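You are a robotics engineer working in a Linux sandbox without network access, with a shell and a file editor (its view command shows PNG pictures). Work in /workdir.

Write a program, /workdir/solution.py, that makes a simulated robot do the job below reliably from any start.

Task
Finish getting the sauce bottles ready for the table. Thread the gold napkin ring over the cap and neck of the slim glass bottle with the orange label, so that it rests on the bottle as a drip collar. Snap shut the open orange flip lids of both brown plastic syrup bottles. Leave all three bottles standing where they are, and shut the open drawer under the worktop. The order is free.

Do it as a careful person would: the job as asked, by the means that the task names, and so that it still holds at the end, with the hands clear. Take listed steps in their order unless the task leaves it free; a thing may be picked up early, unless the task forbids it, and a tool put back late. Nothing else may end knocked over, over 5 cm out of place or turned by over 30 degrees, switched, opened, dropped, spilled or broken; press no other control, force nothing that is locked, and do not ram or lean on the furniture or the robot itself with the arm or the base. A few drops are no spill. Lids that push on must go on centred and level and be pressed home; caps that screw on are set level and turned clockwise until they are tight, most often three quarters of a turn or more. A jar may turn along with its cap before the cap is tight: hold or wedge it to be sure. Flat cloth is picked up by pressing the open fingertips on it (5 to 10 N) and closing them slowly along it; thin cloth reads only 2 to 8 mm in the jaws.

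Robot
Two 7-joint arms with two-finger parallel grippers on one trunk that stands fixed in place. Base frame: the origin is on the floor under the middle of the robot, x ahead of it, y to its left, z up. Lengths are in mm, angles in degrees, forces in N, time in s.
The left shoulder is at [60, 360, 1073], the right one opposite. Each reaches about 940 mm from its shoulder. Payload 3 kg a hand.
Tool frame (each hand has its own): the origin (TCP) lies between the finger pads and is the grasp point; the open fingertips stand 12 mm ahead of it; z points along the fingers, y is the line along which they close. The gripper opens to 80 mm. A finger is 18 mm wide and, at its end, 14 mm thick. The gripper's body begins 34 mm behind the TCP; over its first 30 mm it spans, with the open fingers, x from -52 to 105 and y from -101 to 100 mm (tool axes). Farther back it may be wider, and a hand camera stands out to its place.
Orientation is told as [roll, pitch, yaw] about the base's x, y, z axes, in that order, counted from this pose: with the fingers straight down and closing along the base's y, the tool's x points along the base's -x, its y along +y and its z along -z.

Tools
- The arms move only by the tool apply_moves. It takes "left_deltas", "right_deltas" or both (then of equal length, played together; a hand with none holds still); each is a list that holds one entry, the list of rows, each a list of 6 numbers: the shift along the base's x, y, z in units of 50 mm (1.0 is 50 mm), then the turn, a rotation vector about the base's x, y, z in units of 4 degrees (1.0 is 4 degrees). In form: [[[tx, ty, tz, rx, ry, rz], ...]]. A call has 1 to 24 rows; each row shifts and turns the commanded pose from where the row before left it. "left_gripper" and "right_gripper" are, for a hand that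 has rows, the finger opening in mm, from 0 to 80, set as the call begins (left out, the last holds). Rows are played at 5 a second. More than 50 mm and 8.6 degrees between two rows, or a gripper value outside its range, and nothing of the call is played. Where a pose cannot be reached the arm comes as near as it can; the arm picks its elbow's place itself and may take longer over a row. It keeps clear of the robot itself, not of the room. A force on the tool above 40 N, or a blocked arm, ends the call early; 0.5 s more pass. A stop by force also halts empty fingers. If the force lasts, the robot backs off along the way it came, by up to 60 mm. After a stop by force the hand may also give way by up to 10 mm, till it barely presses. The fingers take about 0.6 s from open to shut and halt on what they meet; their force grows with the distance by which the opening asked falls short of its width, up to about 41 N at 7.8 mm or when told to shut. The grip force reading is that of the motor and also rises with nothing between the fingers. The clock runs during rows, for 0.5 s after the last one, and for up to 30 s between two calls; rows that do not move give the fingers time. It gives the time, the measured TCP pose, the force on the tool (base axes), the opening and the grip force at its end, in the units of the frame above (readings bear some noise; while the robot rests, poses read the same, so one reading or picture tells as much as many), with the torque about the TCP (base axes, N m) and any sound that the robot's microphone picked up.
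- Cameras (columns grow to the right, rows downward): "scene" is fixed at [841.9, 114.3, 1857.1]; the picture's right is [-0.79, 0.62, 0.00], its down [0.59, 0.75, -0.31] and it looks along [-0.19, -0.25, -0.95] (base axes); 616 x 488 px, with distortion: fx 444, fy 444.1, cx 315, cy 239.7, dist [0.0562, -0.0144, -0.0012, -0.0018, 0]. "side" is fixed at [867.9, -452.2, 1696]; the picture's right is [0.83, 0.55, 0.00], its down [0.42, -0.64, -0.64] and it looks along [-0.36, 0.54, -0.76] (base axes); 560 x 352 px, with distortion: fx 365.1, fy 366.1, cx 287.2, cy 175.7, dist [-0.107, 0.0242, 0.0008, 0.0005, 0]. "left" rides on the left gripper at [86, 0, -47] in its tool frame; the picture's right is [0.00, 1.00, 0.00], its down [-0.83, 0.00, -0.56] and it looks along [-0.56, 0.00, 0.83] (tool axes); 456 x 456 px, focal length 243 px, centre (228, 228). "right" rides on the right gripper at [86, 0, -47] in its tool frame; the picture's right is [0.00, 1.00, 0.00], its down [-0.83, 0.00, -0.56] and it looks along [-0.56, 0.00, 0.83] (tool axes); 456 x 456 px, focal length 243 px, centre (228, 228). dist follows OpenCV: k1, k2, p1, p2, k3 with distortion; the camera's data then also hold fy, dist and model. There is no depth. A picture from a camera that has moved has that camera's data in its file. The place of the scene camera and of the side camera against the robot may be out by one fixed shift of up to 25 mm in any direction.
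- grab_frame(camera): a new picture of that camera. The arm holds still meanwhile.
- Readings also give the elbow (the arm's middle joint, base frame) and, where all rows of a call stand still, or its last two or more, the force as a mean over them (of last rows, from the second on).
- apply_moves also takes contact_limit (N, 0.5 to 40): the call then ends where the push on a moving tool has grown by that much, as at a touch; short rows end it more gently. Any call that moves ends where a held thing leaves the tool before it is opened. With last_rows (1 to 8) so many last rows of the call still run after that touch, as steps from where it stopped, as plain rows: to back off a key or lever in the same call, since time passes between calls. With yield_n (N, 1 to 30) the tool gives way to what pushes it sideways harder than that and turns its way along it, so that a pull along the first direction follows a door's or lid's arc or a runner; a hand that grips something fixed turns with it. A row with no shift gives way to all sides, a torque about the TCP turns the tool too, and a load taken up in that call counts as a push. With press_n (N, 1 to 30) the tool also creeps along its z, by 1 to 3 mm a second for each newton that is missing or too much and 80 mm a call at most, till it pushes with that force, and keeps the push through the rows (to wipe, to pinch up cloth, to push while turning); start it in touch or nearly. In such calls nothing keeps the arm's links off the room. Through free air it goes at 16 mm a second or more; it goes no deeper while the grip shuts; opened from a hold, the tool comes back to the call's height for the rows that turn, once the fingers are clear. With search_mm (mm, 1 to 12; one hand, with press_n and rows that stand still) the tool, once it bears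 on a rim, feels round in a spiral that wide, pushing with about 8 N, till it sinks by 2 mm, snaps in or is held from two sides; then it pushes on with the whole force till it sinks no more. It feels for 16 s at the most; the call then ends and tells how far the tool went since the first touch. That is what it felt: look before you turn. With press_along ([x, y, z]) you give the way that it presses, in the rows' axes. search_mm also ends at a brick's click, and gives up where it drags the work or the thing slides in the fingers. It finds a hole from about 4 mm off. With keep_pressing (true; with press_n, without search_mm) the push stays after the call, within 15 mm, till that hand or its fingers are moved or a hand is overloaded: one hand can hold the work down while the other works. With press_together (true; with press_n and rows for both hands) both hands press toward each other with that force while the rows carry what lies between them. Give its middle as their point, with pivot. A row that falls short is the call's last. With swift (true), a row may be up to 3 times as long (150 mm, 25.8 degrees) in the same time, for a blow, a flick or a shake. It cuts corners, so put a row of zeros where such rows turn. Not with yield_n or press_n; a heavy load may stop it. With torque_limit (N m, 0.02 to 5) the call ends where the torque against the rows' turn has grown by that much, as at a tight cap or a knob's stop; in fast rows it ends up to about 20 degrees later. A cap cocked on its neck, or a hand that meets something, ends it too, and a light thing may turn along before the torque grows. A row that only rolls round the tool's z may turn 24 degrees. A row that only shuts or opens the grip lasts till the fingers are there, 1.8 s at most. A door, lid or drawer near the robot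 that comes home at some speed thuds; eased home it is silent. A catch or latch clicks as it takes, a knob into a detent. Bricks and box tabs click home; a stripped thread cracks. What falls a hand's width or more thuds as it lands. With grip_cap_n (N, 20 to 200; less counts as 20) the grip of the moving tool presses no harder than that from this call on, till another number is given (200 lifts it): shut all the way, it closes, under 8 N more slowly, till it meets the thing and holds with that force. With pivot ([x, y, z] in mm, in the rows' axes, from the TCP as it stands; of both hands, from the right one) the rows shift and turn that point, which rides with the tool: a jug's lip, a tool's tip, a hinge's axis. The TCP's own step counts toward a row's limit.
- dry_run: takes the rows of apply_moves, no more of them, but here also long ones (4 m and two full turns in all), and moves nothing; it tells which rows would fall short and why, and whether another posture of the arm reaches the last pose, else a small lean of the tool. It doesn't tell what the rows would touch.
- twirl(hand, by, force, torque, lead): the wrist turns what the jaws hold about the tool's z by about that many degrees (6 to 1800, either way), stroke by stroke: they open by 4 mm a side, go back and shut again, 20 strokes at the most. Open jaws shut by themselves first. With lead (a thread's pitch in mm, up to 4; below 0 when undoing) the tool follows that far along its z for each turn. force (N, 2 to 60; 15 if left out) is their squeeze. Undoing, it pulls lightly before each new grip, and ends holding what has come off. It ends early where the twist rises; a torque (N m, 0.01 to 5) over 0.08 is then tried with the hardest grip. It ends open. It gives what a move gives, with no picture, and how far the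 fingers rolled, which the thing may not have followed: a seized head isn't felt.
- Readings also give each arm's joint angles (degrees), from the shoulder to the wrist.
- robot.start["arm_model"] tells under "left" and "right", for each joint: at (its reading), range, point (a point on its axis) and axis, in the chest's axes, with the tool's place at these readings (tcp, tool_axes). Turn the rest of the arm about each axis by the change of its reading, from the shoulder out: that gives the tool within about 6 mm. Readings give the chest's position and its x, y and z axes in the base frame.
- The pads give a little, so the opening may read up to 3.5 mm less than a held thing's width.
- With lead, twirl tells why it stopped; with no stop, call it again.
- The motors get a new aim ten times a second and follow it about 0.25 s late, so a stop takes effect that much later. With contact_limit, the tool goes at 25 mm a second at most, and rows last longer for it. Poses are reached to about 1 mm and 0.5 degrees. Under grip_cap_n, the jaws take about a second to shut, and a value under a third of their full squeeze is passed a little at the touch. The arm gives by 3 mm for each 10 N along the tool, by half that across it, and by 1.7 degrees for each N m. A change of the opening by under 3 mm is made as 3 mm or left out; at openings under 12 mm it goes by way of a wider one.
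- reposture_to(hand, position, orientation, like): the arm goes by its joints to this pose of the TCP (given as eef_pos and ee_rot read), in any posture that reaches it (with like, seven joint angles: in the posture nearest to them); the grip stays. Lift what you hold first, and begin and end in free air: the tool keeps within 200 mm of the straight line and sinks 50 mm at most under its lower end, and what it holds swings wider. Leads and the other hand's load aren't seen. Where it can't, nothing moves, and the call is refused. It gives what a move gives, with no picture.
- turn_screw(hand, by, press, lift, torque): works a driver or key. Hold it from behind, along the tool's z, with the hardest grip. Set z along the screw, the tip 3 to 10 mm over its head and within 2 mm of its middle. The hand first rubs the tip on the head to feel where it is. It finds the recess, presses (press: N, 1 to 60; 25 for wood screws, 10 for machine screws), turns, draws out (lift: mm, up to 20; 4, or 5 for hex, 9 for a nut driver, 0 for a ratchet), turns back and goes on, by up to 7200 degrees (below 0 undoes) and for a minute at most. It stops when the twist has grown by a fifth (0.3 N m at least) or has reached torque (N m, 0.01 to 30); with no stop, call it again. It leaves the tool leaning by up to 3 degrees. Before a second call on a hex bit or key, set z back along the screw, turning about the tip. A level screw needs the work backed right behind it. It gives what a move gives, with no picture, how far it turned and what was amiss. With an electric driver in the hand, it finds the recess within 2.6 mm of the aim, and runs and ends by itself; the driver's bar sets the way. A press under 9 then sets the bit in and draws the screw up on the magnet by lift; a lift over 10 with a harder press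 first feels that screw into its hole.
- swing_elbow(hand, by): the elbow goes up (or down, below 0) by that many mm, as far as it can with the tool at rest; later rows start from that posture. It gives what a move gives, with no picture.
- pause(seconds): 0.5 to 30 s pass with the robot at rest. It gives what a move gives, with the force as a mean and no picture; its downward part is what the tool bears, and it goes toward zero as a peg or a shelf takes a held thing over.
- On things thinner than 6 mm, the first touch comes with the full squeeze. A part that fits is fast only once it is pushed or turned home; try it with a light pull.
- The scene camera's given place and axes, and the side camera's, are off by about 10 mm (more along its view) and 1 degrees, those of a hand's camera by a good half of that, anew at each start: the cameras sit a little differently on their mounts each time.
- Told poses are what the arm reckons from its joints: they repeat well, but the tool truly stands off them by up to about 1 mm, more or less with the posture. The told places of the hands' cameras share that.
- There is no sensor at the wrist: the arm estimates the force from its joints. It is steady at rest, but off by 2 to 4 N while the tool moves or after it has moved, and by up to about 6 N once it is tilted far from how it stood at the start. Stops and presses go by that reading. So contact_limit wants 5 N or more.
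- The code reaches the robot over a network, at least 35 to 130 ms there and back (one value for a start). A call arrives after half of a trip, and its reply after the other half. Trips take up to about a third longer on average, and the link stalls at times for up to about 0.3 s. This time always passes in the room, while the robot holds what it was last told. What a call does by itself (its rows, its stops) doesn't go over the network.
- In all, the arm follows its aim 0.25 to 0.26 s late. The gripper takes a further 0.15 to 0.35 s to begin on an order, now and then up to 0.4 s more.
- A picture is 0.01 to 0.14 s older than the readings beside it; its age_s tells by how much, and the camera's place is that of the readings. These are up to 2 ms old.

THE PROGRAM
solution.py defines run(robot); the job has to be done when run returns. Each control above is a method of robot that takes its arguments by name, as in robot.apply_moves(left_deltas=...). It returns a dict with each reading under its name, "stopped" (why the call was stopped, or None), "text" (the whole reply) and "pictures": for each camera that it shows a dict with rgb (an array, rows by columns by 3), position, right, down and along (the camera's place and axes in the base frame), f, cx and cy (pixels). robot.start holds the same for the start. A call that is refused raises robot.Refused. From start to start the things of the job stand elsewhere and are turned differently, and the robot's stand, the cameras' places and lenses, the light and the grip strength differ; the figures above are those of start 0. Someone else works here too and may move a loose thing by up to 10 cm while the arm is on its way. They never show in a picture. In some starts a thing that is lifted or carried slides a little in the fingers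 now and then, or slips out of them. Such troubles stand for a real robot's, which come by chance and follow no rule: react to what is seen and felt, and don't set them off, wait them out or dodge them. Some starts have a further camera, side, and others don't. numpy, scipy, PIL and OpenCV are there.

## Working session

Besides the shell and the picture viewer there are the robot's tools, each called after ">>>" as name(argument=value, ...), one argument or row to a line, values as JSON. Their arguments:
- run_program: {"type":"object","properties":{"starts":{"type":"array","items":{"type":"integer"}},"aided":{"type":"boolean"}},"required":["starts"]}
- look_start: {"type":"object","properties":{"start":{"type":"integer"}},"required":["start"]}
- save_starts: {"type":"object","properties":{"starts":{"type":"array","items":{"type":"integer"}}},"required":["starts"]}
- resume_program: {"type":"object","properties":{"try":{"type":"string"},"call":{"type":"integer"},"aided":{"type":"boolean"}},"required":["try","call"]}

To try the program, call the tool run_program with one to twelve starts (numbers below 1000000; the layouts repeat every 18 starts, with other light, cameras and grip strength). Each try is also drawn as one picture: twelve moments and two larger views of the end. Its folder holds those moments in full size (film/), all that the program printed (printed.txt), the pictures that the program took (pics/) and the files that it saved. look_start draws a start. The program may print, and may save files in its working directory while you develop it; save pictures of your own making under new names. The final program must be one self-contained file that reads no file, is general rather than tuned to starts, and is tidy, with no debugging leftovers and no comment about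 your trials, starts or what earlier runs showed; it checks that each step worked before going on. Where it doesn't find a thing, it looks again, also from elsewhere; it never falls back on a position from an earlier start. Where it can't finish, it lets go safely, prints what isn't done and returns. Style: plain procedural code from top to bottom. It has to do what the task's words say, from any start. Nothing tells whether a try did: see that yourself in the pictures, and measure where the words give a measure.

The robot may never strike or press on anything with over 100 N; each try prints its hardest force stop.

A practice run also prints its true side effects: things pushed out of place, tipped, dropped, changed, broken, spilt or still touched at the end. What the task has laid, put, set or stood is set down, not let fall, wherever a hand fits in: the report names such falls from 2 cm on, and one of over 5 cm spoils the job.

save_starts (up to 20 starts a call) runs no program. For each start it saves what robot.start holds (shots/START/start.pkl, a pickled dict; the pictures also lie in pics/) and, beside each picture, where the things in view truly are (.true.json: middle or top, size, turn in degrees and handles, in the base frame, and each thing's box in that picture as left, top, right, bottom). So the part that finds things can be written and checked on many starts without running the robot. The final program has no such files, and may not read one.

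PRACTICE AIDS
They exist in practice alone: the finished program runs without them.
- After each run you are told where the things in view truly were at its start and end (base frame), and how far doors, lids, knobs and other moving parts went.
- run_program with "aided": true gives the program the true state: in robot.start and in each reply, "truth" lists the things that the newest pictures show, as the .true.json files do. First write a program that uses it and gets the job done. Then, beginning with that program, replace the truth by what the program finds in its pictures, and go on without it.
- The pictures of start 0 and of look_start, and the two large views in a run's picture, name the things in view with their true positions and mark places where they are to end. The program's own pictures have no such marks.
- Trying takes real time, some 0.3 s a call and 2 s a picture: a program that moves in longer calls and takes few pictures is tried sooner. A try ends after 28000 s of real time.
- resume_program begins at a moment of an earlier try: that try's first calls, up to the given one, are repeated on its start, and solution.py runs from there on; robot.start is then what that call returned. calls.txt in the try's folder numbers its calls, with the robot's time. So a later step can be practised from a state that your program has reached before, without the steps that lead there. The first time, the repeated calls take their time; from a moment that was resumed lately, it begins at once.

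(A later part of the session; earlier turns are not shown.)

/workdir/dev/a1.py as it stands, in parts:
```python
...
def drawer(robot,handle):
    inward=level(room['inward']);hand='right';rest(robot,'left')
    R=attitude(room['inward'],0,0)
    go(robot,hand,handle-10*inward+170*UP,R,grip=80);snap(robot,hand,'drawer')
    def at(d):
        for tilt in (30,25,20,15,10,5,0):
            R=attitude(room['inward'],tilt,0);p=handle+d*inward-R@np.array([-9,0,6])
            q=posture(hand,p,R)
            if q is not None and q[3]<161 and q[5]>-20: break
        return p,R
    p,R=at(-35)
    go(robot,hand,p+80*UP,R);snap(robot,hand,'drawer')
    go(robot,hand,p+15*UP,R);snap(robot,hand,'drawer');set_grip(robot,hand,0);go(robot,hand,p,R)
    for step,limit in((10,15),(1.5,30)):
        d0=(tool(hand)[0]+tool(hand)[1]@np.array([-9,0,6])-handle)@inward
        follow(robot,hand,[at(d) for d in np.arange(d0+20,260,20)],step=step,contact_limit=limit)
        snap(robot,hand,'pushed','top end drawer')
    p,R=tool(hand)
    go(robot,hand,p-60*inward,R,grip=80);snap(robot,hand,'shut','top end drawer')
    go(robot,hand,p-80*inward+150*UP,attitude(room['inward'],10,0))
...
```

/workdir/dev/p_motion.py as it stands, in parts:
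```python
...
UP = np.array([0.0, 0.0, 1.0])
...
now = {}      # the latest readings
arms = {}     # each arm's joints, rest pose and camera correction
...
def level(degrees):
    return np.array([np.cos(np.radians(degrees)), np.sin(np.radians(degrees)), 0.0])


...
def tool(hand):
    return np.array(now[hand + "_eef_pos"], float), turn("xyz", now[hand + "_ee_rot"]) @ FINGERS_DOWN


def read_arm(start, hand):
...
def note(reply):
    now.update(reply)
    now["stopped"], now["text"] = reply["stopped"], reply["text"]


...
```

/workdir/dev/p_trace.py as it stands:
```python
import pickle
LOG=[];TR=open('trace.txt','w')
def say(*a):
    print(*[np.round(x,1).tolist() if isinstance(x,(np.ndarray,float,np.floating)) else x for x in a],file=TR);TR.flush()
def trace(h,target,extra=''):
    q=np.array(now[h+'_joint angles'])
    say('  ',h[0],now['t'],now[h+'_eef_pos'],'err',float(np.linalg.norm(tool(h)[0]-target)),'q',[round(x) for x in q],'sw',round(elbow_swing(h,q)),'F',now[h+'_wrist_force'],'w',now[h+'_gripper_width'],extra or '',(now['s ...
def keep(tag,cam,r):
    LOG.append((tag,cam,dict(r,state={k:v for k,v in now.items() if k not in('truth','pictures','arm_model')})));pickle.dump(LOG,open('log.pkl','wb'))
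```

```bash
cd /workdir; for d in $(ls -d runs/* | tail -2); do echo $d; cut -c1-210 $d/trace.txt | sed 's/, /,/g; s/stopped in row[^]]*(\(left\|right\) hand): the force on the tool changed[a-z ;]*/STOP/; s/contact_limit/cl/' | grep -v "err [01]\.[0-9] .*w [0-9.]* *\({'[a-z]*_gripper': [0-9]*}\)\? *$"; done
```

```text
runs/008_start11
   l 1.2 [368.6,442.0,1402.9] err 0.5 q [-14,-31,0,99,0,112,0] sw 1 F [1.1,0.6,-1.8] w 80.1 swing  
   r 16.4 [606.6,242.3,811.9] err 114.2 q [43,58,5,79,-16,14,14] sw 12 F [0.1,-1.3,-2.1] w 0.0 {'cl': 15} STOP['heard: cli
   > top end drawer [779.0,414.0,796.0] None -0.0
   r 19.1 [608.1,244.4,807.8] err 119.7 q [43,59,5,77,-16,16,14] sw 12 F [-0.3,0.4,-0.2] w 0.0 {'cl': 30} stopped in row 10 (right hand): the force on the tool passed its limit ['stops so f
   > top end drawer [779.0,414.0,796.0] None -0.0
   r 20.6 [566.1,202.6,807.0] err 1.1 q [44,50,2,95,-18,6,18] sw 6 F [-0.4,-0.3,-0.4] w 80.1 {'right_gripper': 80}  ['stops so far: 1,the hardest at 42 N']
   > top end drawer [779.0,414.0,796.0] None -0.0
   r 22.1 [550.8,187.4,958.2] err 0.9 q [38,35,12,89,-10,47,9] sw 22 F [1.4,-0.2,-1.4] w 80.1   ['stops so far: 1,the hardest at 42 N']
lid left 21.7 40 156.6 [1.2,6.7,-10.1,120.2,-27.6,15.8,-142.7]
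   r 24.8 [551.6,187.3,1234.8] err 1.4 q [41,34,14,48,-9,88,6] sw 10 F [0.8,-0.2,-0.2] w 80.1   ['stops so far: 1,the hardest at 42 N']
   r 28.1 [282.7,-129.9,1402.7] err 0.4 q [46,-31,0,98,0,112,0] sw 0 F [0.1,1.8,0.5] w 80.1 swing  ['stops so far: 1,the hardest at 42 N']
   l 33.1 [562.6,493.1,1292.7] err 0.4 q [-11,-29,-3,133,-3,31,-178] sw 11 F [-3.9,-1.4,1.7] w 80.1 swing  ['stops so far: 1,the hardest at 42 N']
   l 34.5 [655.5,466.6,1196.7] err 0.7 q [-17,-10,7,126,-15,25,-157] sw -7 F [-3.3,-0.9,0.6] w 80.1   ['stops so far: 1,the hardest at 42 N']
   l 36.5 [728.1,406.1,1155.6] err 0.7 q [-15,3,12,115,-30,26,-139] sw 3 F [-3.7,0.2,0.5] w 80.1   ['stops so far: 1,the hardest at 42 N']
   l 38.0 [774.6,398.8,1157.4] err 0.7 q [-14,11,12,105,-32,29,-138] sw 10 F [-3.3,-0.3,1.8] w 0.0 {'left_gripper': 0}  ['stops so far: 1,the hardest at 42 N']
   l 40.2 [774.5,397.5,1116.9] err 0.8 q [-13,13,10,108,-36,24,-133] sw 10 F [-1.9,0.1,2.6] w 0.0 {'cl': 8}  ['stops so far: 1,the hardest at 42 N']
   l 44.0 [724.4,450.5,1109.9] err 1.5 q [-18,6,10,119,-31,18,-141] sw 5 F [-1.8,-2.8,1.1] w 0.0 {'cl': 10}  ['stops so far: 1,the hardest at 42 N']
   l 47.7 [723.0,449.7,1085.9] err 0.3 q [-18,8,9,120,-35,16,-137] sw 6 F [-3.1,-0.4,1.6] w 0.0 {'cl': 12}  ['stops so far: 1,the hardest at 42 N']
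   l 48.5 [723.0,449.7,1085.9] err 0.3 q [-18,8,9,120,-35,16,-137] sw 6 F [-3.2,-0.4,1.6] w 0.0 {'cl': 22}  ['stops so far: 1,the hardest at 42 N']
   l 49.3 [722.6,450.5,1085.8] err 0.7 q [-17,8,8,120,-37,16,-136] sw 5 F [-2.4,-0.7,1.0] w 0.0 {'cl': 32}  ['stops so far: 1,the hardest at 42 N']
   l 50.7 [695.9,438.3,1145.6] err 0.9 q [-18,-1,11,123,-25,20,-146] sw -1 F [-1.9,-1.9,-0.7] w 79.7 {'left_gripper': 80}  ['stops so far: 1,the hardest at 42 N']
   > second maple flavour bottle flip lid [578.0,583.0,968.0] None 136.5
lid left 48.0 40 6.8 [-37.8,-17.7,-6.7,148.9,-24.4,9.6,-154.4]
   l 51.6 [696.2,438.3,1166.1] err 0.3 q [-18,-2,10,122,-22,23,-148] sw -2 F [-1.9,1.1,-0.7] w 79.7   ['stops so far: 1,the hardest at 42 N']
   l 54.4 [390.4,712.8,1195.6] err 0.6 q [-34,-33,-13,147,-18,26,-166] sw 48 F [-3.1,-0.9,0.0] w 79.7   ['stops so far: 1,the hardest at 42 N']
   l 56.4 [460.3,655.6,1156.3] err 0.8 q [-37,-27,1,148,-21,21,-151] sw -2 F [-4.4,0.4,0.8] w 79.7   ['stops so far: 1,the hardest at 42 N']
   l 57.9 [499.6,658.8,1157.3] err 0.8 q [-38,-21,3,142,-23,21,-148] sw -7 F [-2.4,-0.5,-0.2] w 0.0 {'left_gripper': 0}  ['stops so far: 1,the hardest at 42 N']
   l 60.1 [499.1,658.6,1117.0] err 0.4 q [-41,-18,5,145,-28,15,-143] sw -9 F [-1.5,-0.1,0.6] w 0.0 {'cl': 8}  ['stops so far: 1,the hardest at 42 N']
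   l 63.9 [447.6,710.3,1109.8] err 0.6 q [-37,-19,-8,148,-22,11,-156] sw 14 F [-0.7,-0.5,0.2] w 0.0 {'cl': 10}  ['stops so far: 1,the hardest at 42 N']
   l 66.5 [447.0,710.3,1103.0] err 17.1 q [-38,-18,-7,149,-24,9,-155] sw 12 F [-1.8,-0.9,4.8] w 0.0 {'cl': 12} STOP['stops
   l 69.6 [447.5,710.7,1100.9] err 15.0 q [-38,-18,-7,149,-25,9,-154] sw 12 F [-1.4,0.5,3.4] w 0.0 {'cl': 22} STOP['heard:
   l 70.5 [428.7,687.7,1144.5] err 1.6 q [-35,-28,-8,150,-22,19,-156] sw 24 F [-0.6,0.5,-0.1] w 80.1 {'left_gripper': 80}  ['stops so far: 1,the hardest at 42 N']
   > maple flavour bottle flip lid [449.0,711.0,1081.0] None -0.0
ring ('left',66,55,17,array([ -74.,  -8.,  33., 154.,-137.,  25., -22.]))
   l 71.6 [428.0,687.4,1166.7] err 1.0 q [-33,-29,-9,148,-21,22,-157] sw 28 F [-2.8,-0.2,-0.2] w 80.1   ['stops so far: 1,the hardest at 42 N']
   l 72.9 [383.4,667.6,1165.2] err 1.1 q [-63,-41,17,160,-38,10,-124] sw -77 F [-0.4,1.0,2.3] w 80.1   ['stops so far: 1,the hardest at 42 N']
   > napkin ring [384.0,670.0,924.0] 0 None
   l 75.5 [382.4,667.0,1019.0] err 0.5 q [-111,-46,65,168,-36,-25,-107] sw -215 F [-2.4,1.2,1.6] w 80.1   ['stops so far: 1,the hardest at 42 N']
   > napkin ring [384.0,670.0,924.0] 0 None
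   l 76.9 [383.6,667.3,964.7] err 1.1 q [-123,-38,90,170,0,-33,-132] sw -201 F [-1.6,0.5,1.7] w 80.1   ['stops so far: 1,the hardest at 42 N']
   > napkin ring [384.0,670.0,924.0] 0 None
   l 79.3 [379.4,667.0,957.4] err 28.6 q [-124,-36,92,170,5,-32,-135] sw -195 F [-1.1,1.0,2.2] w 66.0 {'cl': 7}  ['left hand out of reach,approached as far as the arm can: row 3 (row 3: jo
   > napkin ring [384.0,670.0,924.0] 0 None
gap now 17.2
width 0.0 20.8
   > napkin ring [384.0,670.0,924.0] 0 None
thread (54,55,26)
   l 83.0 [379.2,666.4,1141.5] err 0.8 q [-75,-45,36,164,2,4,-151] sw -153 F [-2.3,0.3,0.0] w 0.0   ['stops so far: 1,the hardest at 42 N']
   > napkin ring [384.0,670.0,924.0] 0 None
   > napkin ring [384.0,670.0,924.0] 0 None
   > napkin ring [384.0,670.0,924.0] 0 None
runs/008_start3
   l 2.1 [359.4,245.4,1403.4] err 0.7 q [20,-31,0,98,0,112,0] sw -2 F [1.5,1.5,2.6] w 80.0 swing  
   r 20.2 [599.7,-207.3,812.7] err 112.6 q [-92,-60,119,128,109,27,-52] sw -213 F [-1.1,-0.4,1.6] w 0.0 {'cl': 15} STOP['h
   > top end drawer [843.0,-208.0,796.0] None -0.0
   r 22.6 [599.9,-207.7,812.3] err 119.8 q [-92,-60,119,128,109,27,-52] sw -214 F [-4.4,-1.0,1.2] w 0.0 {'cl': 30} STOP
   > top end drawer [843.0,-208.0,796.0] None -0.0
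   > top end drawer [843.0,-208.0,796.0] None 0.0
lid right 9.6 40 133.4 [18.8,28.1,-3.7,90.2,-6.6,22.0,-168.2]
   r 34.3 [545.3,-174.5,1293.3] err 0.6 q [23,-29,-2,133,-2,31,-179] sw 5 F [0.1,1.2,1.9] w 80.0 swing  
   r 42.4 [829.1,-217.5,1117.1] err 0.4 q [8,24,3,94,-4,22,-176] sw 5 F [-0.2,0.9,2.7] w 0.0 {'cl': 8}  
   r 46.3 [828.9,-144.7,1110.2] err 0.4 q [16,28,0,90,-10,23,-166] sw 0 F [-0.7,-0.5,1.6] w 0.0 {'cl': 10}  
   r 49.8 [828.9,-145.0,1102.2] err 16.2 q [17,28,-2,90,-9,22,-166] sw -2 F [-2.5,0.6,2.7] w 0.0 {'cl': 12} STOP
   r 52.7 [828.6,-144.6,1100.8] err 14.8 q [17,28,-1,91,-9,21,-167] sw -2 F [-0.5,0.1,22.4] w 0.0 {'cl': 22}  
   r 55.5 [828.7,-144.3,1099.8] err 13.8 q [16,28,-1,91,-10,20,-166] sw -1 F [-2.1,0.6,5.1] w 9.2 {'cl': 32} stopped in row 10 (right hand): the force on the tool passed its limit ['heard: 
   r 57.1 [801.3,-149.8,1144.5] err 1.8 q [16,21,0,95,-10,25,-166] sw 0 F [1.3,1.9,1.7] w 79.8 {'right_gripper': 80}  ['stops so far: 1,the hardest at 40 N']
   > second maple flavour bottle flip lid [830.0,-145.0,1081.0] None -0.0
lid left -3.4 40 163.0 [11.8,22.8,-2.9,98.5,-8.7,19.1,-166.6]
   r 58.5 [801.2,-150.1,1235.8] err 0.4 q [14,18,2,85,-8,38,-169] sw 2 F [-0.7,2.1,0.9] w 79.8   ['stops so far: 1,the hardest at 40 N']
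   r 63.3 [358.5,-245.8,1402.5] err 0.7 q [20,-31,1,98,0,112,0] sw -3 F [0.9,-1.6,-0.9] w 79.8 swing  ['stops so far: 1,the hardest at 40 N']
   l 69.0 [546.2,174.7,1293.0] err 0.5 q [24,-29,-2,133,-2,31,-179] sw 8 F [0.5,-1.8,-0.8] w 80.0 swing  ['stops so far: 1,the hardest at 40 N']
   l 71.3 [779.7,281.8,1195.7] err 0.7 q [17,10,-11,102,0,28,-176] sw -8 F [-0.8,-1.9,0.0] w 80.0   ['stops so far: 1,the hardest at 40 N']
   l 73.6 [790.2,192.7,1156.4] err 1.0 q [23,17,-11,99,-9,25,-162] sw -12 F [-0.6,-1.8,0.0] w 80.0   ['stops so far: 1,the hardest at 40 N']
   l 75.3 [818.8,162.0,1155.9] err 1.6 q [23,23,-10,90,-9,29,-161] sw -13 F [0.3,0.2,0.6] w 0.0 {'left_gripper': 0}  ['stops so far: 1,the hardest at 40 N']
   l 77.5 [819.1,163.8,1117.8] err 1.1 q [23,25,-10,93,-10,24,-160] sw -14 F [2.1,-1.1,0.1] w 0.0 {'cl': 8}  ['stops so far: 1,the hardest at 40 N']
   l 81.1 [819.2,234.5,1109.5] err 0.7 q [15,22,-6,98,-5,20,-169] sw -9 F [1.4,-2.5,1.5] w 0.0 {'cl': 10}  ['stops so far: 1,the hardest at 40 N']
   l 84.1 [819.2,235.0,1102.8] err 16.8 q [15,23,-6,99,-6,18,-168] sw -9 F [2.2,-3.0,2.4] w 0.0 {'cl': 12} STOP['stops so 
   l 87.4 [819.3,235.0,1102.5] err 16.5 q [15,23,-6,98,-7,19,-168] sw -8 F [1.2,0.3,4.7] w 0.0 {'cl': 22} STOP['stops so f
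   l 90.4 [819.1,235.2,1101.5] err 15.5 q [14,23,-6,99,-7,18,-168] sw -8 F [1.3,1.3,23.5] w 0.0 {'cl': 32}  ['stops so far: 1,the hardest at 40 N']
   l 91.5 [790.2,236.0,1127.6] err 18.4 q [14,16,-5,103,-8,23,-167] sw -6 F [0.6,-2.3,-1.6] w 80.0 {'left_gripper': 80}  ['stops so far: 1,the hardest at 40 N']
FAIL lid Trouble('the left hand did not get where it should')
ring ('right',16,55,23,array([ 73., 54.,-58.,107.,-40.,-24.,-99.]))
   l 92.7 [790.6,235.7,1236.6] err 0.8 q [13,13,-3,92,-6,38,-170] sw -3 F [0.3,-0.6,-0.9] w 80.0   ['stops so far: 1,the hardest at 40 N']
   l 97.5 [358.7,246.1,1403.7] err 0.8 q [20,-31,0,98,0,112,0] sw -2 F [0.7,1.8,0.5] w 80.0 swing  ['stops so far: 1,the hardest at 40 N']
   r 102.5 [545.4,-174.8,1292.6] err 0.7 q [23,-29,-2,133,-2,31,-179] sw 5 F [-0.3,0.6,1.5] w 79.8 swing  ['stops so far: 1,the hardest at 40 N']
   r 104.6 [704.2,12.3,1166.7] err 0.9 q [18,15,11,103,-59,14,-117] sw 11 F [-0.8,1.3,2.1] w 79.8   ['stops so far: 1,the hardest at 40 N']
   > napkin ring [712.0,14.0,924.0] 0 None
   r 107.4 [705.5,11.7,1018.8] err 1.2 q [26,27,0,100,-97,8,-77] sw -1 F [0.6,2.0,2.4] w 79.8   ['stops so far: 1,the hardest at 40 N']
   > napkin ring [712.0,14.0,924.0] 0 None
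   r 108.8 [704.6,11.8,965.5] err 1.5 q [26,32,1,97,-114,9,-60] sw 1 F [-0.3,1.8,3.3] w 79.8   ['stops so far: 1,the hardest at 40 N']
   > napkin ring [712.0,14.0,924.0] 0 None
   r 112.3 [704.3,11.8,929.0] err 0.0 q [24,35,3,96,-123,12,-52] sw 6 F [-0.4,2.1,3.1] w 65.8 {'cl': 7}  ['stops so far: 1,the hardest at 40 N']
   > napkin ring [712.0,14.0,924.0] 0 None
gap now 88.9
width 43.9 41.8
   > napkin ring [712.0,14.0,924.0] 0 None
thread None
FAIL ring TypeError("'NoneType' object is not subscriptable")
```

```bash
cd /workdir; grep -n "40.2 s\|38.0 s" runs/008_start11/calls.txt; cd dev; cat > e7.py <<'EOF'
def run(robot):
    note(robot.start);hand='left'
    arms[hand]=read_arm(robot.start,hand) if 'arm_model' in robot.start else None
    cap=np.array([724.6,449.4,1076]);h=level(-45);p,R=tool(hand);e=R@np.array([-9,0,12])
    for u in (56,50,46,42,38,34,30,24,18):
        note(robot.apply_moves(left_deltas=[[(np.r_[cap+u*h+25.5*UP-e-tool(hand)[0],0,0,0]/50).tolist()]],contact_limit=10))
        r=robot.grab_frame(camera='left');keep(str(u),'left',r)
        say(u,now['left_wrist_force'],[(t['centre'],t.get('now'),t.get('tilt')) for t in r['truth'] if 'maple' in t['name'] and t['centre'][0]>560])
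        if u in(46,34): keep('side','side',robot.grab_frame(camera='side'))
EOF
cat p_motion.py p_trace.py e7.py > ../solution.py
```

```text
25:25 38.0 s apply_moves
26:26 40.2 s apply_moves
```

```bash
cd /workdir; ls; ls dev runs; cat dev/p_motion.py
```

```text
dev
pics
runs
shots
solution.py
start0
dev:
a1.py
common.py
crop.py
e1.py
e2.py
e3.py
e4.py
e5.py
e6.py
e7.py
kin.py
ov.py
p_motion.py
p_trace.py
plan0.py
sheet.py
summ.py
view.py

runs:
002_start0
003_start0
004_start0
005_start15
005_start16
005_start17
006_start4
007_start7
008_start11
008_start3
import cv2
import numpy as np
from scipy.optimize import least_squares
from scipy.spatial.transform import Rotation

HANDS = ("left", "right")
UP = np.array([0.0, 0.0, 1.0])
FINGERS_DOWN = np.diag([-1.0, 1.0, -1.0])

RING_R, RING_BORE, RING_H = 23.0, 19.0, 28.0
GLASS_H, GLASS_CAP_R, GLASS_CAP_H, COLLAR_H = 186.0, 14.0, 18.0, 122.0
SYRUP_H, SYRUP_CAP_R, SYRUP_CAP_H, LID_H = 166.0, 19.0, 13.0, 9.0

now = {}      # the latest readings
arms = {}     # each arm's joints, rest pose and camera correction
room = {}     # what has been found


class Trouble(Exception):
    """A step did not work."""


def turn(axes, degrees):
    return Rotation.from_euler(axes, degrees, degrees=True).as_matrix()


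def level(degrees):
    return np.array([np.cos(np.radians(degrees)), np.sin(np.radians(degrees)), 0.0])


def bearing(vector):
    return np.degrees(np.arctan2(vector[1], vector[0]))


def wrap(degrees):
    return (degrees + 180) % 360 - 180


def apart(a, b):
    return float(np.hypot(a[0] - b[0], a[1] - b[1]))


def attitude(heading, tilt, roll=180):
    """Tool axes with the fingers leaning toward heading; roll 180 puts the camera on top."""
    return turn("z", heading) @ turn("y", -tilt) @ turn("z", roll) @ FINGERS_DOWN


def tool(hand):
    return np.array(now[hand + "_eef_pos"], float), turn("xyz", now[hand + "_ee_rot"]) @ FINGERS_DOWN


def read_arm(start, hand):
    model = start["arm_model"][hand]
    chest, axes = np.array(start["chest position"]), np.array(start["chest axes"]).T
    points = np.array(model["point"]) @ axes.T + chest
    directions = np.array(model["axis"]) @ axes.T
    tcp = axes @ model["tcp"] + chest
    facing = bearing(tcp - points[0])
    return dict(at=np.array(model["at"]), range=np.array(model["range"]), points=points, shoulder=points[0],
                directions=directions / np.linalg.norm(directions, axis=1)[:, None], tcp=tcp,
                axes=axes @ np.array(model["tool_axes"]).T, outward=1 if hand == "left" else -1,
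                facing=facing, camera_shift=np.zeros(3), resting=False, rolled=False)


def forward(hand, joints):
    """TCP, tool axes, and each joint's point and axis at these joint angles."""
    arm = arms[hand]
    steps = Rotation.from_rotvec(arm["directions"] * np.radians(joints - arm["at"])[:, None]).as_matrix()
    rot, shift, points, axes = np.eye(3), np.zeros(3), [], []
    for point, direction, step in zip(arm["points"], arm["directions"], steps):
        points.append(rot @ point + shift)
        axes.append(rot @ direction)
        shift, rot = shift + rot @ (point - step @ point), rot @ step
    return rot @ arm["tcp"] + shift, rot @ arm["axes"], np.array(points), np.array(axes)


def posture(hand, pos, rot, joints=None):
    """Joint angles for a pose, near the given ones or with the elbow up; None if out of reach."""
    arm = arms[hand]
    low, high = arm["range"][:, 0] + 4, arm["range"][:, 1] - 4
    low[3] = 29
    if joints is None:
        radial = bearing(pos - arm["shoulder"])
        roll = arm["outward"] * wrap(bearing(rot[:, 1]) - 90 - radial)
        joints = np.array([-arm["outward"] * radial, 15, 0, 105, 0, 45, (roll - 119) % 360 - 241])
    joints = np.clip(joints, low, high)
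    for _ in range(40):
        p, r, points, axes = forward(hand, joints)
        error = np.r_[pos - p, 200 * Rotation.from_matrix(rot @ r.T).as_rotvec()]
        if np.linalg.norm(error) < 0.5:
            return joints
        jacobian = np.vstack([np.cross(axes, p - points).T, 200 * axes.T])
        for _ in range(2):
            step = np.degrees(jacobian.T @ np.linalg.solve(jacobian @ jacobian.T + 60 * np.eye(6), error))
            jacobian[:, ((joints <= low) & (step < 0)) | ((joints >= high) & (step > 0))] = 0
        joints = np.clip(joints + step * min(1, 20 / max(np.abs(step).max(), 1e-9)), low, high)
    return None


def elbow_swing(hand, joints):
    """How far the elbow stands outward of the upright plane through shoulder and wrist."""
    points = forward(hand, joints)[2]
    return arms[hand]["outward"] * (points[3] - points[0]) @ level(bearing(points[5] - points[0]) + 90)


def posts():
    """The bottles as upright cylinders: x, y, top, radius."""
    top, found = room["top"], []
    if "glass" in room:
        found += [(*room["glass"][:2], top + h, r) for h, r in ((125, 23), (GLASS_H, 15))]
    for bottle in room["syrups"]:
        cap, hinge = bottle["cap"], level(bottle["hinge"])
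        found += [(*(cap + side * np.cross(UP, hinge))[:2], top + 122, 23) for side in (-13, 13)]
        found += [(*cap[:2], top + h, r) for h, r in ((140, 28), (SYRUP_H + LID_H, 20))]
        if not bottle["shut"]:
            found.append((*(cap + 26 * hinge)[:2], cap[2] + 42, 18))
    return np.array(found).reshape(-1, 4)


def clearance(hand, joints, opening, cylinders):
    """The least gap from the hand and the forearm, taken as balls, to the cylinders and the worktop."""
    pos, rot, points, axes = forward(hand, joints)
    balls = [(0, side * (opening / 2 + y), z, r) for side in (-1, 1) for y, z, r in ((7, 3, 12), (13, -20, 14))]
    balls += [(0, y, z, r) for y in range(-78, 79, 26) for z, r in ((-56, 26), (-88, 32))]
    balls += [(90, 0, -60, 23), (55, 0, -75, 16), (-34, 0, -72, 27), (0, -62, -130, 36), (0, 62, -130, 36)]
    balls = np.array(balls + [(0, 0, z, 50) for z in (-135, -190, -245)], float)
    balls[:, :3] = balls[:, :3] @ rot.T + pos
    wrist, forearm, inner = points[5], points[3] - points[5], -arms[hand]["outward"] * axes[5]
    links = np.array([[*(wrist + along * forearm + side * inner), r] for along, side, r in
                      ((0, 0, 56), (0, 75, 58), (0.2, 80, 52), (0.4, 60, 52), (0.6, 10, 66), (0.8, 0, 70), (1, 0, 90))])
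    balls = np.vstack([balls, links])[:, None]
    beside = np.hypot(balls[..., 0] - cylinders[:, 0], balls[..., 1] - cylinders[:, 1]) - cylinders[:, 3]
    gaps = np.hypot(np.maximum(beside, 0), np.maximum(balls[..., 2] - cylinders[:, 2], 0)) - balls[..., 3]
    return min(gaps.min(initial=1e3), (links[:, 2] - links[:, 3]).min() - room["top"] + 15)


def travel_height():
    return room["top"] + GLASS_H + 70


def within_reach(hand, pos, rot):
    """The position, drawn back toward the shoulder as far as the arm needs."""
    pos = np.array(pos, float)
    for _ in range(40):
        if posture(hand, pos, rot) is not None:
            break
        pos -= 12 * level(bearing(pos - arms[hand]["shoulder"]))
    return pos


def choose(options, opening, cylinders, ample=22, least=4):
    """Of the options (hand, rot, path and their cost), the cheapest with ample room, else the roomiest."""
    best = None
    for option in sorted(options, key=lambda o: o["cost"]):
        hand, rot, path = option["hand"], option["rot"], option["path"]
        if max(np.linalg.norm(p - arms[hand]["shoulder"]) for p in path) > 945:
            continue
        joints, gap = None, 1e3
        for pos in path:
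            joints = posture(hand, pos, rot, joints)
            if joints is None or not -170 < elbow_swing(hand, joints) < 110:
                break
            gap = min(gap, clearance(hand, joints, opening, cylinders))
        else:
            option.update(gap=gap, joints=joints, worth=min(gap, ample) - option["cost"] / 10)
            if gap >= least and (best is None or option["worth"] > best["worth"]):
                best = option
        if best is not None and best["worth"] >= ample - option["cost"] / 10:
            break
    return best


def stances(hand, pos, tilts):
    """Ways to stand the hand, camera on top, at a place: straight out from the shoulder is the cheapest."""
    arm = arms[hand]
    radial = bearing(pos - arm["shoulder"])
    for tilt in tilts:
        for swing in (-12, -6, 0, 6, 14, 22, 30, 40, 50, 60, 70):
            heading = radial + arm["outward"] * swing
            if abs(wrap(heading - room["inward"])) < 75:
                cost = abs(swing - 6) * (1 if swing > 0 else 2) + 2 * abs(tilt - tilts[0])
                yield dict(hand=hand, heading=heading, tilt=tilt, rot=attitude(heading, tilt), cost=cost)


def note(reply):
    now.update(reply)
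    now["stopped"], now["text"] = reply["stopped"], reply["text"]


def follow(robot, hand, poses, step=40, grip=None, **limits):
    """Move the tool along straight lines through the poses; True if nothing stopped it."""
    pos, rot = tool(hand)
    rows = []
    for next_pos, next_rot in poses:
        shift = np.asarray(next_pos, float) - pos
        spin = np.degrees(Rotation.from_matrix(next_rot @ rot.T).as_rotvec())
        count = int(np.ceil(max(np.linalg.norm(shift) / step, np.linalg.norm(spin) / 6, 1)))
        rows += [(np.r_[shift / 50, spin / 4] / count).tolist()] * count
        pos, rot = pos + shift, next_rot
    if grip is not None:
        limits[hand + "_gripper"] = grip
    heard = ""
    for first in range(0, len(rows), 24):
        note(robot.apply_moves(**{hand + "_deltas": [rows[first:first + 24]]}, **limits))
        heard += " ".join(line for line in now["text"].split("\n") if line.startswith("heard"))
        if now["stopped"]:
            break
    now["heard"] = heard
    trace(hand, poses[-1][0], limits)
    return not now["stopped"]


def move(robot, hand, pos, rot=None, **options):
    return follow(robot, hand, [(pos, tool(hand)[1] if rot is None else rot)], **options)


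def go(robot, hand, pos, rot=None, **options):
    """A move through free air that has to arrive."""
    if not move(robot, hand, pos, rot, **options) or np.linalg.norm(tool(hand)[0] - pos) > 6:
        raise Trouble("the %s hand did not get where it should" % hand)


def set_grip(robot, hand, opening, **limits):
    note(robot.apply_moves(**{hand + "_deltas": [[[0] * 6]], hand + "_gripper": opening}, **limits))
    return now[hand + "_gripper_width"]


def swing_to(robot, hand, pos, rot, joints=None):
    """Go by the joints to a pose in free air."""
    joints = posture(hand, pos, rot) if joints is None else joints
    if joints is None:
        raise Trouble("the %s arm cannot take the pose" % hand)
    angles = Rotation.from_matrix(rot @ FINGERS_DOWN).as_euler("xyz", degrees=True)
    note(robot.reposture_to(hand=hand, position=pos.tolist(), orientation=angles.tolist(), like=joints.tolist()))
    trace(hand, pos, 'swing')


def rise(robot, hand, height):
    pos, rot = tool(hand)
    if pos[2] < height - 5:
        target = within_reach(hand, np.r_[pos[:2], height], rot)
        move(robot, hand, target)


def rest(robot, hand):
    """Fold the arm away, high and near its shoulder."""
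    arm = arms[hand]
    if not arm["resting"]:
        rise(robot, hand, travel_height() + 70)
        swing_to(robot, hand, arm["shoulder"] + 320 * level(arm["facing"]) + 330 * UP, attitude(arm["facing"], 0, 0))
        arm.update(resting=True, rolled=False)


def bring_over(robot, hand, pos, rot, above=0):
    """Put the other arm away and bring this hand over a place, above the bottles."""
    arm = arms[hand]
    rest(robot, HANDS[hand == "left"])
    rolled = rot[:, 0] @ level(bearing(pos - arm["shoulder"])) > 0
    if rolled != arm["rolled"]:
        rise(robot, hand, travel_height() + 70)
        ready = arm["shoulder"] + 520 * level(arm["facing"]) + 220 * UP
        swing_to(robot, hand, ready, attitude(arm["facing"], 45 * rolled, 180 * rolled))
    arm.update(resting=False, rolled=rolled)
    rise(robot, hand, travel_height())
    go(robot, hand, within_reach(hand, np.r_[pos[:2], travel_height() + above], rot), rot)
```

```bash
cd /workdir; cat dev/p_trace.py dev/e7.py; echo ------; cat dev/a1.py; echo -----; cat dev/view.py dev/common.py
```

```text
import pickle
LOG=[];TR=open('trace.txt','w')
def say(*a):
    print(*[np.round(x,1).tolist() if isinstance(x,(np.ndarray,float,np.floating)) else x for x in a],file=TR);TR.flush()
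def trace(h,target,extra=''):
    q=np.array(now[h+'_joint angles'])
    say('  ',h[0],now['t'],now[h+'_eef_pos'],'err',float(np.linalg.norm(tool(h)[0]-target)),'q',[round(x) for x in q],'sw',round(elbow_swing(h,q)),'F',now[h+'_wrist_force'],'w',now[h+'_gripper_width'],extra or '',(now['stopped'] or '')[:70],[l[:110] for l in now['text'].split('\n') if not l.startswith(('left_','right_','left joints','right joints','t:','chest','stopped'))] or '')
def keep(tag,cam,r):
    LOG.append((tag,cam,dict(r,state={k:v for k,v in now.items() if k not in('truth','pictures','arm_model')})));pickle.dump(LOG,open('log.pkl','wb'))
def run(robot):
    note(robot.start);hand='left'
    arms[hand]=read_arm(robot.start,hand) if 'arm_model' in robot.start else None
    cap=np.array([724.6,449.4,1076]);h=level(-45);p,R=tool(hand);e=R@np.array([-9,0,12])
    for u in (56,50,46,42,38,34,30,24,18):
        note(robot.apply_moves(left_deltas=[[(np.r_[cap+u*h+25.5*UP-e-tool(hand)[0],0,0,0]/50).tolist()]],contact_limit=10))
        r=robot.grab_frame(camera='left');keep(str(u),'left',r)
        say(u,now['left_wrist_force'],[(t['centre'],t.get('now'),t.get('tilt')) for t in r['truth'] if 'maple' in t['name'] and t['centre'][0]>560])
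        if u in(46,34): keep('side','side',robot.grab_frame(camera='side'))
------
def snap(robot,cam,tag,name=None):
    r=robot.grab_frame(camera=cam);keep(tag,cam,r)
    for t in r['truth']:
        if t['name']==name:
            say('   >',name,t['centre'],t.get('tilt'),t.get('now'));return t
def lowest_edge(rot):
    return rot@np.array([-9*np.sign(rot[2,0]),0,12])
def drawer(robot,handle):
    inward=level(room['inward']);hand='right';rest(robot,'left')
    R=attitude(room['inward'],0,0)
    go(robot,hand,handle-10*inward+170*UP,R,grip=80);snap(robot,hand,'drawer')
    def at(d):
        for tilt in (30,25,20,15,10,5,0):
            R=attitude(room['inward'],tilt,0);p=handle+d*inward-R@np.array([-9,0,6])
            q=posture(hand,p,R)
            if q is not None and q[3]<161 and q[5]>-20: break
        return p,R
    p,R=at(-35)
    go(robot,hand,p+80*UP,R);snap(robot,hand,'drawer')
    go(robot,hand,p+15*UP,R);snap(robot,hand,'drawer');set_grip(robot,hand,0);go(robot,hand,p,R)
    for step,limit in((10,15),(1.5,30)):
        d0=(tool(hand)[0]+tool(hand)[1]@np.array([-9,0,6])-handle)@inward
        follow(robot,hand,[at(d) for d in np.arange(d0+20,260,20)],step=step,contact_limit=limit)
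        snap(robot,hand,'pushed','top end drawer')
    p,R=tool(hand)
    go(robot,hand,p-60*inward,R,grip=80);snap(robot,hand,'shut','top end drawer')
    go(robot,hand,p-80*inward+150*UP,attitude(room['inward'],10,0))
def lid(robot,b,name):
    cap,h=b['cap'],level(b['hinge']);opts=[]
    for hand in HANDS:
        for o in stances(hand,cap,(40,30,50)):
            c=abs(o['rot'][:,1]@h);e=lowest_edge(o['rot'])
            o['path']=[cap+u*h+z*UP-e for u,z in((72,26),(12,25),(-14*(1-c),19),(-14*(1-c),LID_H))]
            o['cost']+=150*(1-c)+apart(cap,arms[hand]['shoulder'])/10-70
            opts.append(o)
    others=np.array([p for p in posts() if apart(p,cap)>35])
    o=choose(opts,0,others);say('lid',o['hand'],o['heading'],o['tilt'],o['gap'],o['joints'])
    hand,R,path=o['hand'],o['rot'],o['path'];back=level(o['heading'])
    bring_over(robot,hand,cap-40*back-45*h,R,30);set_grip(robot,hand,80);snap(robot,hand,'lid')
    go(robot,hand,within_reach(hand,cap-30*back+45*h+80*UP,R));snap(robot,hand,'lid')
    go(robot,hand,path[0]+40*UP,grip=0);go(robot,hand,path[0],contact_limit=8,step=15)
    follow(robot,hand,[(p,R) for p in path[1:3]],step=5,contact_limit=10)
    for limit in (12,22,32):
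        move(robot,hand,path[3]-14*UP,R,step=1.5,contact_limit=limit)
        if 'click' in now['heard']:break
    go(robot,hand,within_reach(hand,cap-30*back+70*UP,R),R,grip=80);snap(robot,hand,'lidshut',name);b['shut']=True
def ring_plan(c):
    g=room['glass'];opts=[]
    for hand in HANDS:
        for tilts in((45,50,40,55),):
            for o in stances(hand,c,tilts):
                d=apart(g,arms[hand]['shoulder'])
                o['ahead']=8 if d>925 else 3
                if d>945 or (d>900 and o['tilt']<50) or (d>925 and o['tilt']<55): continue
                p=c-o['ahead']*level(o['heading'])+5*UP
                o['path']=[p+z*UP for z in(160,80,0)]
                o['cost']+=max(0,d-850)/2
                opts.append(o)
    o=choose(opts,66,posts());say('ring',o and (o['hand'],round(o['heading']),o['tilt'],round(o['gap']),o['joints'].round()));return o
def ring(robot,c):
    for _ in range(4):
        o=ring_plan(c)
        if o is None: return
        hand,R=o['hand'],o['rot']
        bring_over(robot,hand,o['path'][0],R);set_grip(robot,hand,80)
        moved=False
        for z in(None,90,35):
            if z: go(robot,hand,o['path'][-1]+z*UP,R,step=25)
            t=snap(robot,hand,'ring','napkin ring');c1=np.array(t['centre']) if t else c
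            if apart(c1,c)>4: c=c1;moved=True;break
        if not moved:break
    set_grip(robot,hand,66)
    move(robot,hand,o['path'][-1],R,step=5,contact_limit=7);snap(robot,hand,'ringlow','napkin ring')
    say('gap now',clearance(hand,np.array(now[hand+'_joint angles']),66,posts()))
    say('width',set_grip(robot,hand,0),now[hand+'_gripper_force'])
    t=snap(robot,hand,'held','napkin ring');p,R=tool(hand);off=R.T@(np.array(t['centre'])-p)
    g=room['glass'];opts=[]
    for s in stances(hand,g,(o['tilt'],o['tilt']+3,o['tilt']+6)):
        s['path']=[g+z*UP-s['rot']@off for z in(20,-20,COLLAR_H-GLASS_H)];opts.append(s)
    s=choose(opts,46,np.array([p for p in posts() if apart(p,g)>5]));say('thread',s and(round(s['heading']),s['tilt'],round(s['gap'])))
    for p,R in((within_reach(hand,np.r_[p[:2],g[2]+45],R),R),(within_reach(hand,s['path'][0]+25*UP,s['rot']),s['rot']),(s['path'][0]+3*UP,s['rot'])):
        ok=move(robot,hand,p,R,step=25);snap(robot,hand,'held','napkin ring')
        if not ok or now[hand+'_gripper_width']<30:
            robot.pause(seconds=3);snap(robot,hand,'lost','napkin ring');snap(robot,'scene','lost','napkin ring');return
    move(robot,hand,s['path'][2]-8*UP,R,step=4,contact_limit=6);snap(robot,hand,'on','napkin ring')
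    set_grip(robot,hand,70);p,R=tool(hand)
    go(robot,hand,p-70*R[:,2],R);snap(robot,hand,'done','napkin ring');rest(robot,hand)
def run(robot):
    note(robot.start);T={t['name']:t for t in robot.start['truth']}
    for hand in HANDS: arms[hand]=read_arm(robot.start,hand)
    inward=-np.array(T['top end drawer']['axis']);inward/=np.linalg.norm(inward);left=np.cross(UP,inward)
    names=[n+'maple flavour bottle flip lid' for n in('','second ')]
    room.update(top=910,inward=bearing(inward),glass=np.r_[T['tangy sauce bottle']['centre'][:2],1096],
        syrups=[dict(cap=np.array(T[n]['pivot'])+19*left-UP,hinge=bearing(-left),shut=False) for n in names])
    for f,a in((drawer,[np.array(T['top end drawer']['handles'][0])]),(lid,[room['syrups'][1],names[1]]),(lid,[room['syrups'][0],names[0]]),(ring,[np.array(T['napkin ring']['centre'])])):
        try: f(robot,*a)
        except Exception as e: say('FAIL',f.__name__,repr(e));print('FAIL',f.__name__,repr(e)[:150])
-----
import pickle,sys,cv2,numpy as np
L=pickle.load(open(sys.argv[1]+'/log.pkl','rb'))
idx=[int(i) for i in sys.argv[2].split(',')] if len(sys.argv)>2 and sys.argv[2]!='all' else range(len(L))
cols=int(sys.argv[3]) if len(sys.argv)>3 else 4
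sc=float(sys.argv[4]) if len(sys.argv)>4 else 1
ims=[]
for i in idx:
    tag,cam,r=L[i]
    im=r['pictures'][cam]['rgb'][:,:,::-1].copy()
    im=cv2.resize(im,(int(456*sc),int(456*sc)),interpolation=cv2.INTER_CUBIC)
    cv2.putText(im,f'{i} {tag}',(5,20),0,0.6,(0,255,0),2);ims.append(im)
while len(ims)%cols: ims.append(np.zeros_like(ims[0]))
cv2.imwrite('/tmp/v.png',np.vstack([np.hstack(ims[i:i+cols]) for i in range(0,len(ims),cols)]))
import pickle, json, glob, os
import numpy as np, cv2
def load(s):
    return pickle.load(open(f'/workdir/shots/{s}/start.pkl','rb'))
def truth(s):
    t={}
    for f in glob.glob(f'/workdir/shots/{s}/pics/*.true.json'):
        for th in json.load(open(f))['things']:
            t[th['name']]=th
    return t
```

>>> resume_program(
  try="008_start11",
  call=26,
  aided=true,
)

```text
start 11: the program ran to its end; ended at 48 s after 20 calls; force stops 1, the hardest at 42 N; side effects: syrup bottle tipped; syrup bottle was pushed out of place; picture: runs/009_start11/film.png
truly, at the start (base frame, mm): napkin ring middle [384.0, 670.0, 924.0], turned -134.0 degrees; tangy sauce bottle middle [511.0, 639.0, 1001.0], turned 31.0 degrees; top end drawer middle [680.0, 315.0, 796.0], slid to 140.0 (shut 0.0, open 420.0); maple flavour bottle flip lid middle [469.0, 690.0, 1094.0], turned to 110.0 degrees (shut 0.0, open 150.0); second maple flavour bottle flip lid middle [745.0, 429.0, 1094.0], turned to 110.0 degrees (shut 0.0, open 150.0); lid middle [511.0, 639.0, 1087.0], turned 31.0 degrees; maple flavour bottle middle [449.0, 711.0, 993.0], turned -135.0 degrees; maple flavour bottle middle [725.0, 449.0, 993.0], turned -135.0 degrees
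truly, at the end (base frame, mm): napkin ring middle [384.0, 670.0, 924.0], turned -134.0 degrees; tangy sauce bottle middle [511.0, 639.0, 1001.0], turned 31.0 degrees; top end drawer middle [779.0, 414.0, 796.0], slid to -0.0 (shut 0.0, open 420.0); maple flavour bottle flip lid middle [469.0, 690.0, 1094.0], turned to 110.0 degrees (shut 0.0, open 150.0); second maple flavour bottle flip lid middle [707.0, 468.0, 1096.0], turned to 135.8 degrees (shut 0.0, open 150.0); maple flavour bottle middle [705.0, 469.0, 995.0], turned -135.0 degrees; blender speed dial middle [936.0, 412.0, 985.0], turned to 0.0 degrees (shut 0.0, open 120.0); blender jug middle [1033.0, 473.0, 1190.0], turned -45.0 degrees; lid middle [511.0, 639.0, 1087.0], turned 31.0 degrees; blender base middle [1015.0, 491.0, 994.0], turned -45.0 degrees; blender lid middle [1015.0, 491.0, 1339.0], turned -45.0 degrees; blender base cord middle [890.0, 767.0, 929.0]; maple flavour bottle middle [449.0, 711.0, 993.0], turned -135.0 degrees
truly, parts that move: top end drawer slides from 0 (shut) to 420 (open) mm: 140 at the start, -0 to 140 on the way, -0 at the end; maple flavour bottle flip lid turns from 0 (shut) to 150 (open) degrees: 110 at the start, 110 to 110 on the way, 110 at the end; second maple flavour bottle flip lid turns from 0 (shut) to 150 (open) degrees: 110 at the start, 110 to 135.8 on the way, 135.8 at the end; third end drawer slides from 0 (shut) to 420 (open) mm: 0 at the start, 0 to 0 on the way, 0 at the end; blender speed dial turns from 0 (shut) to 120 (open) degrees: 0 at the start, 0 to 0 on the way, 0 at the end
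```

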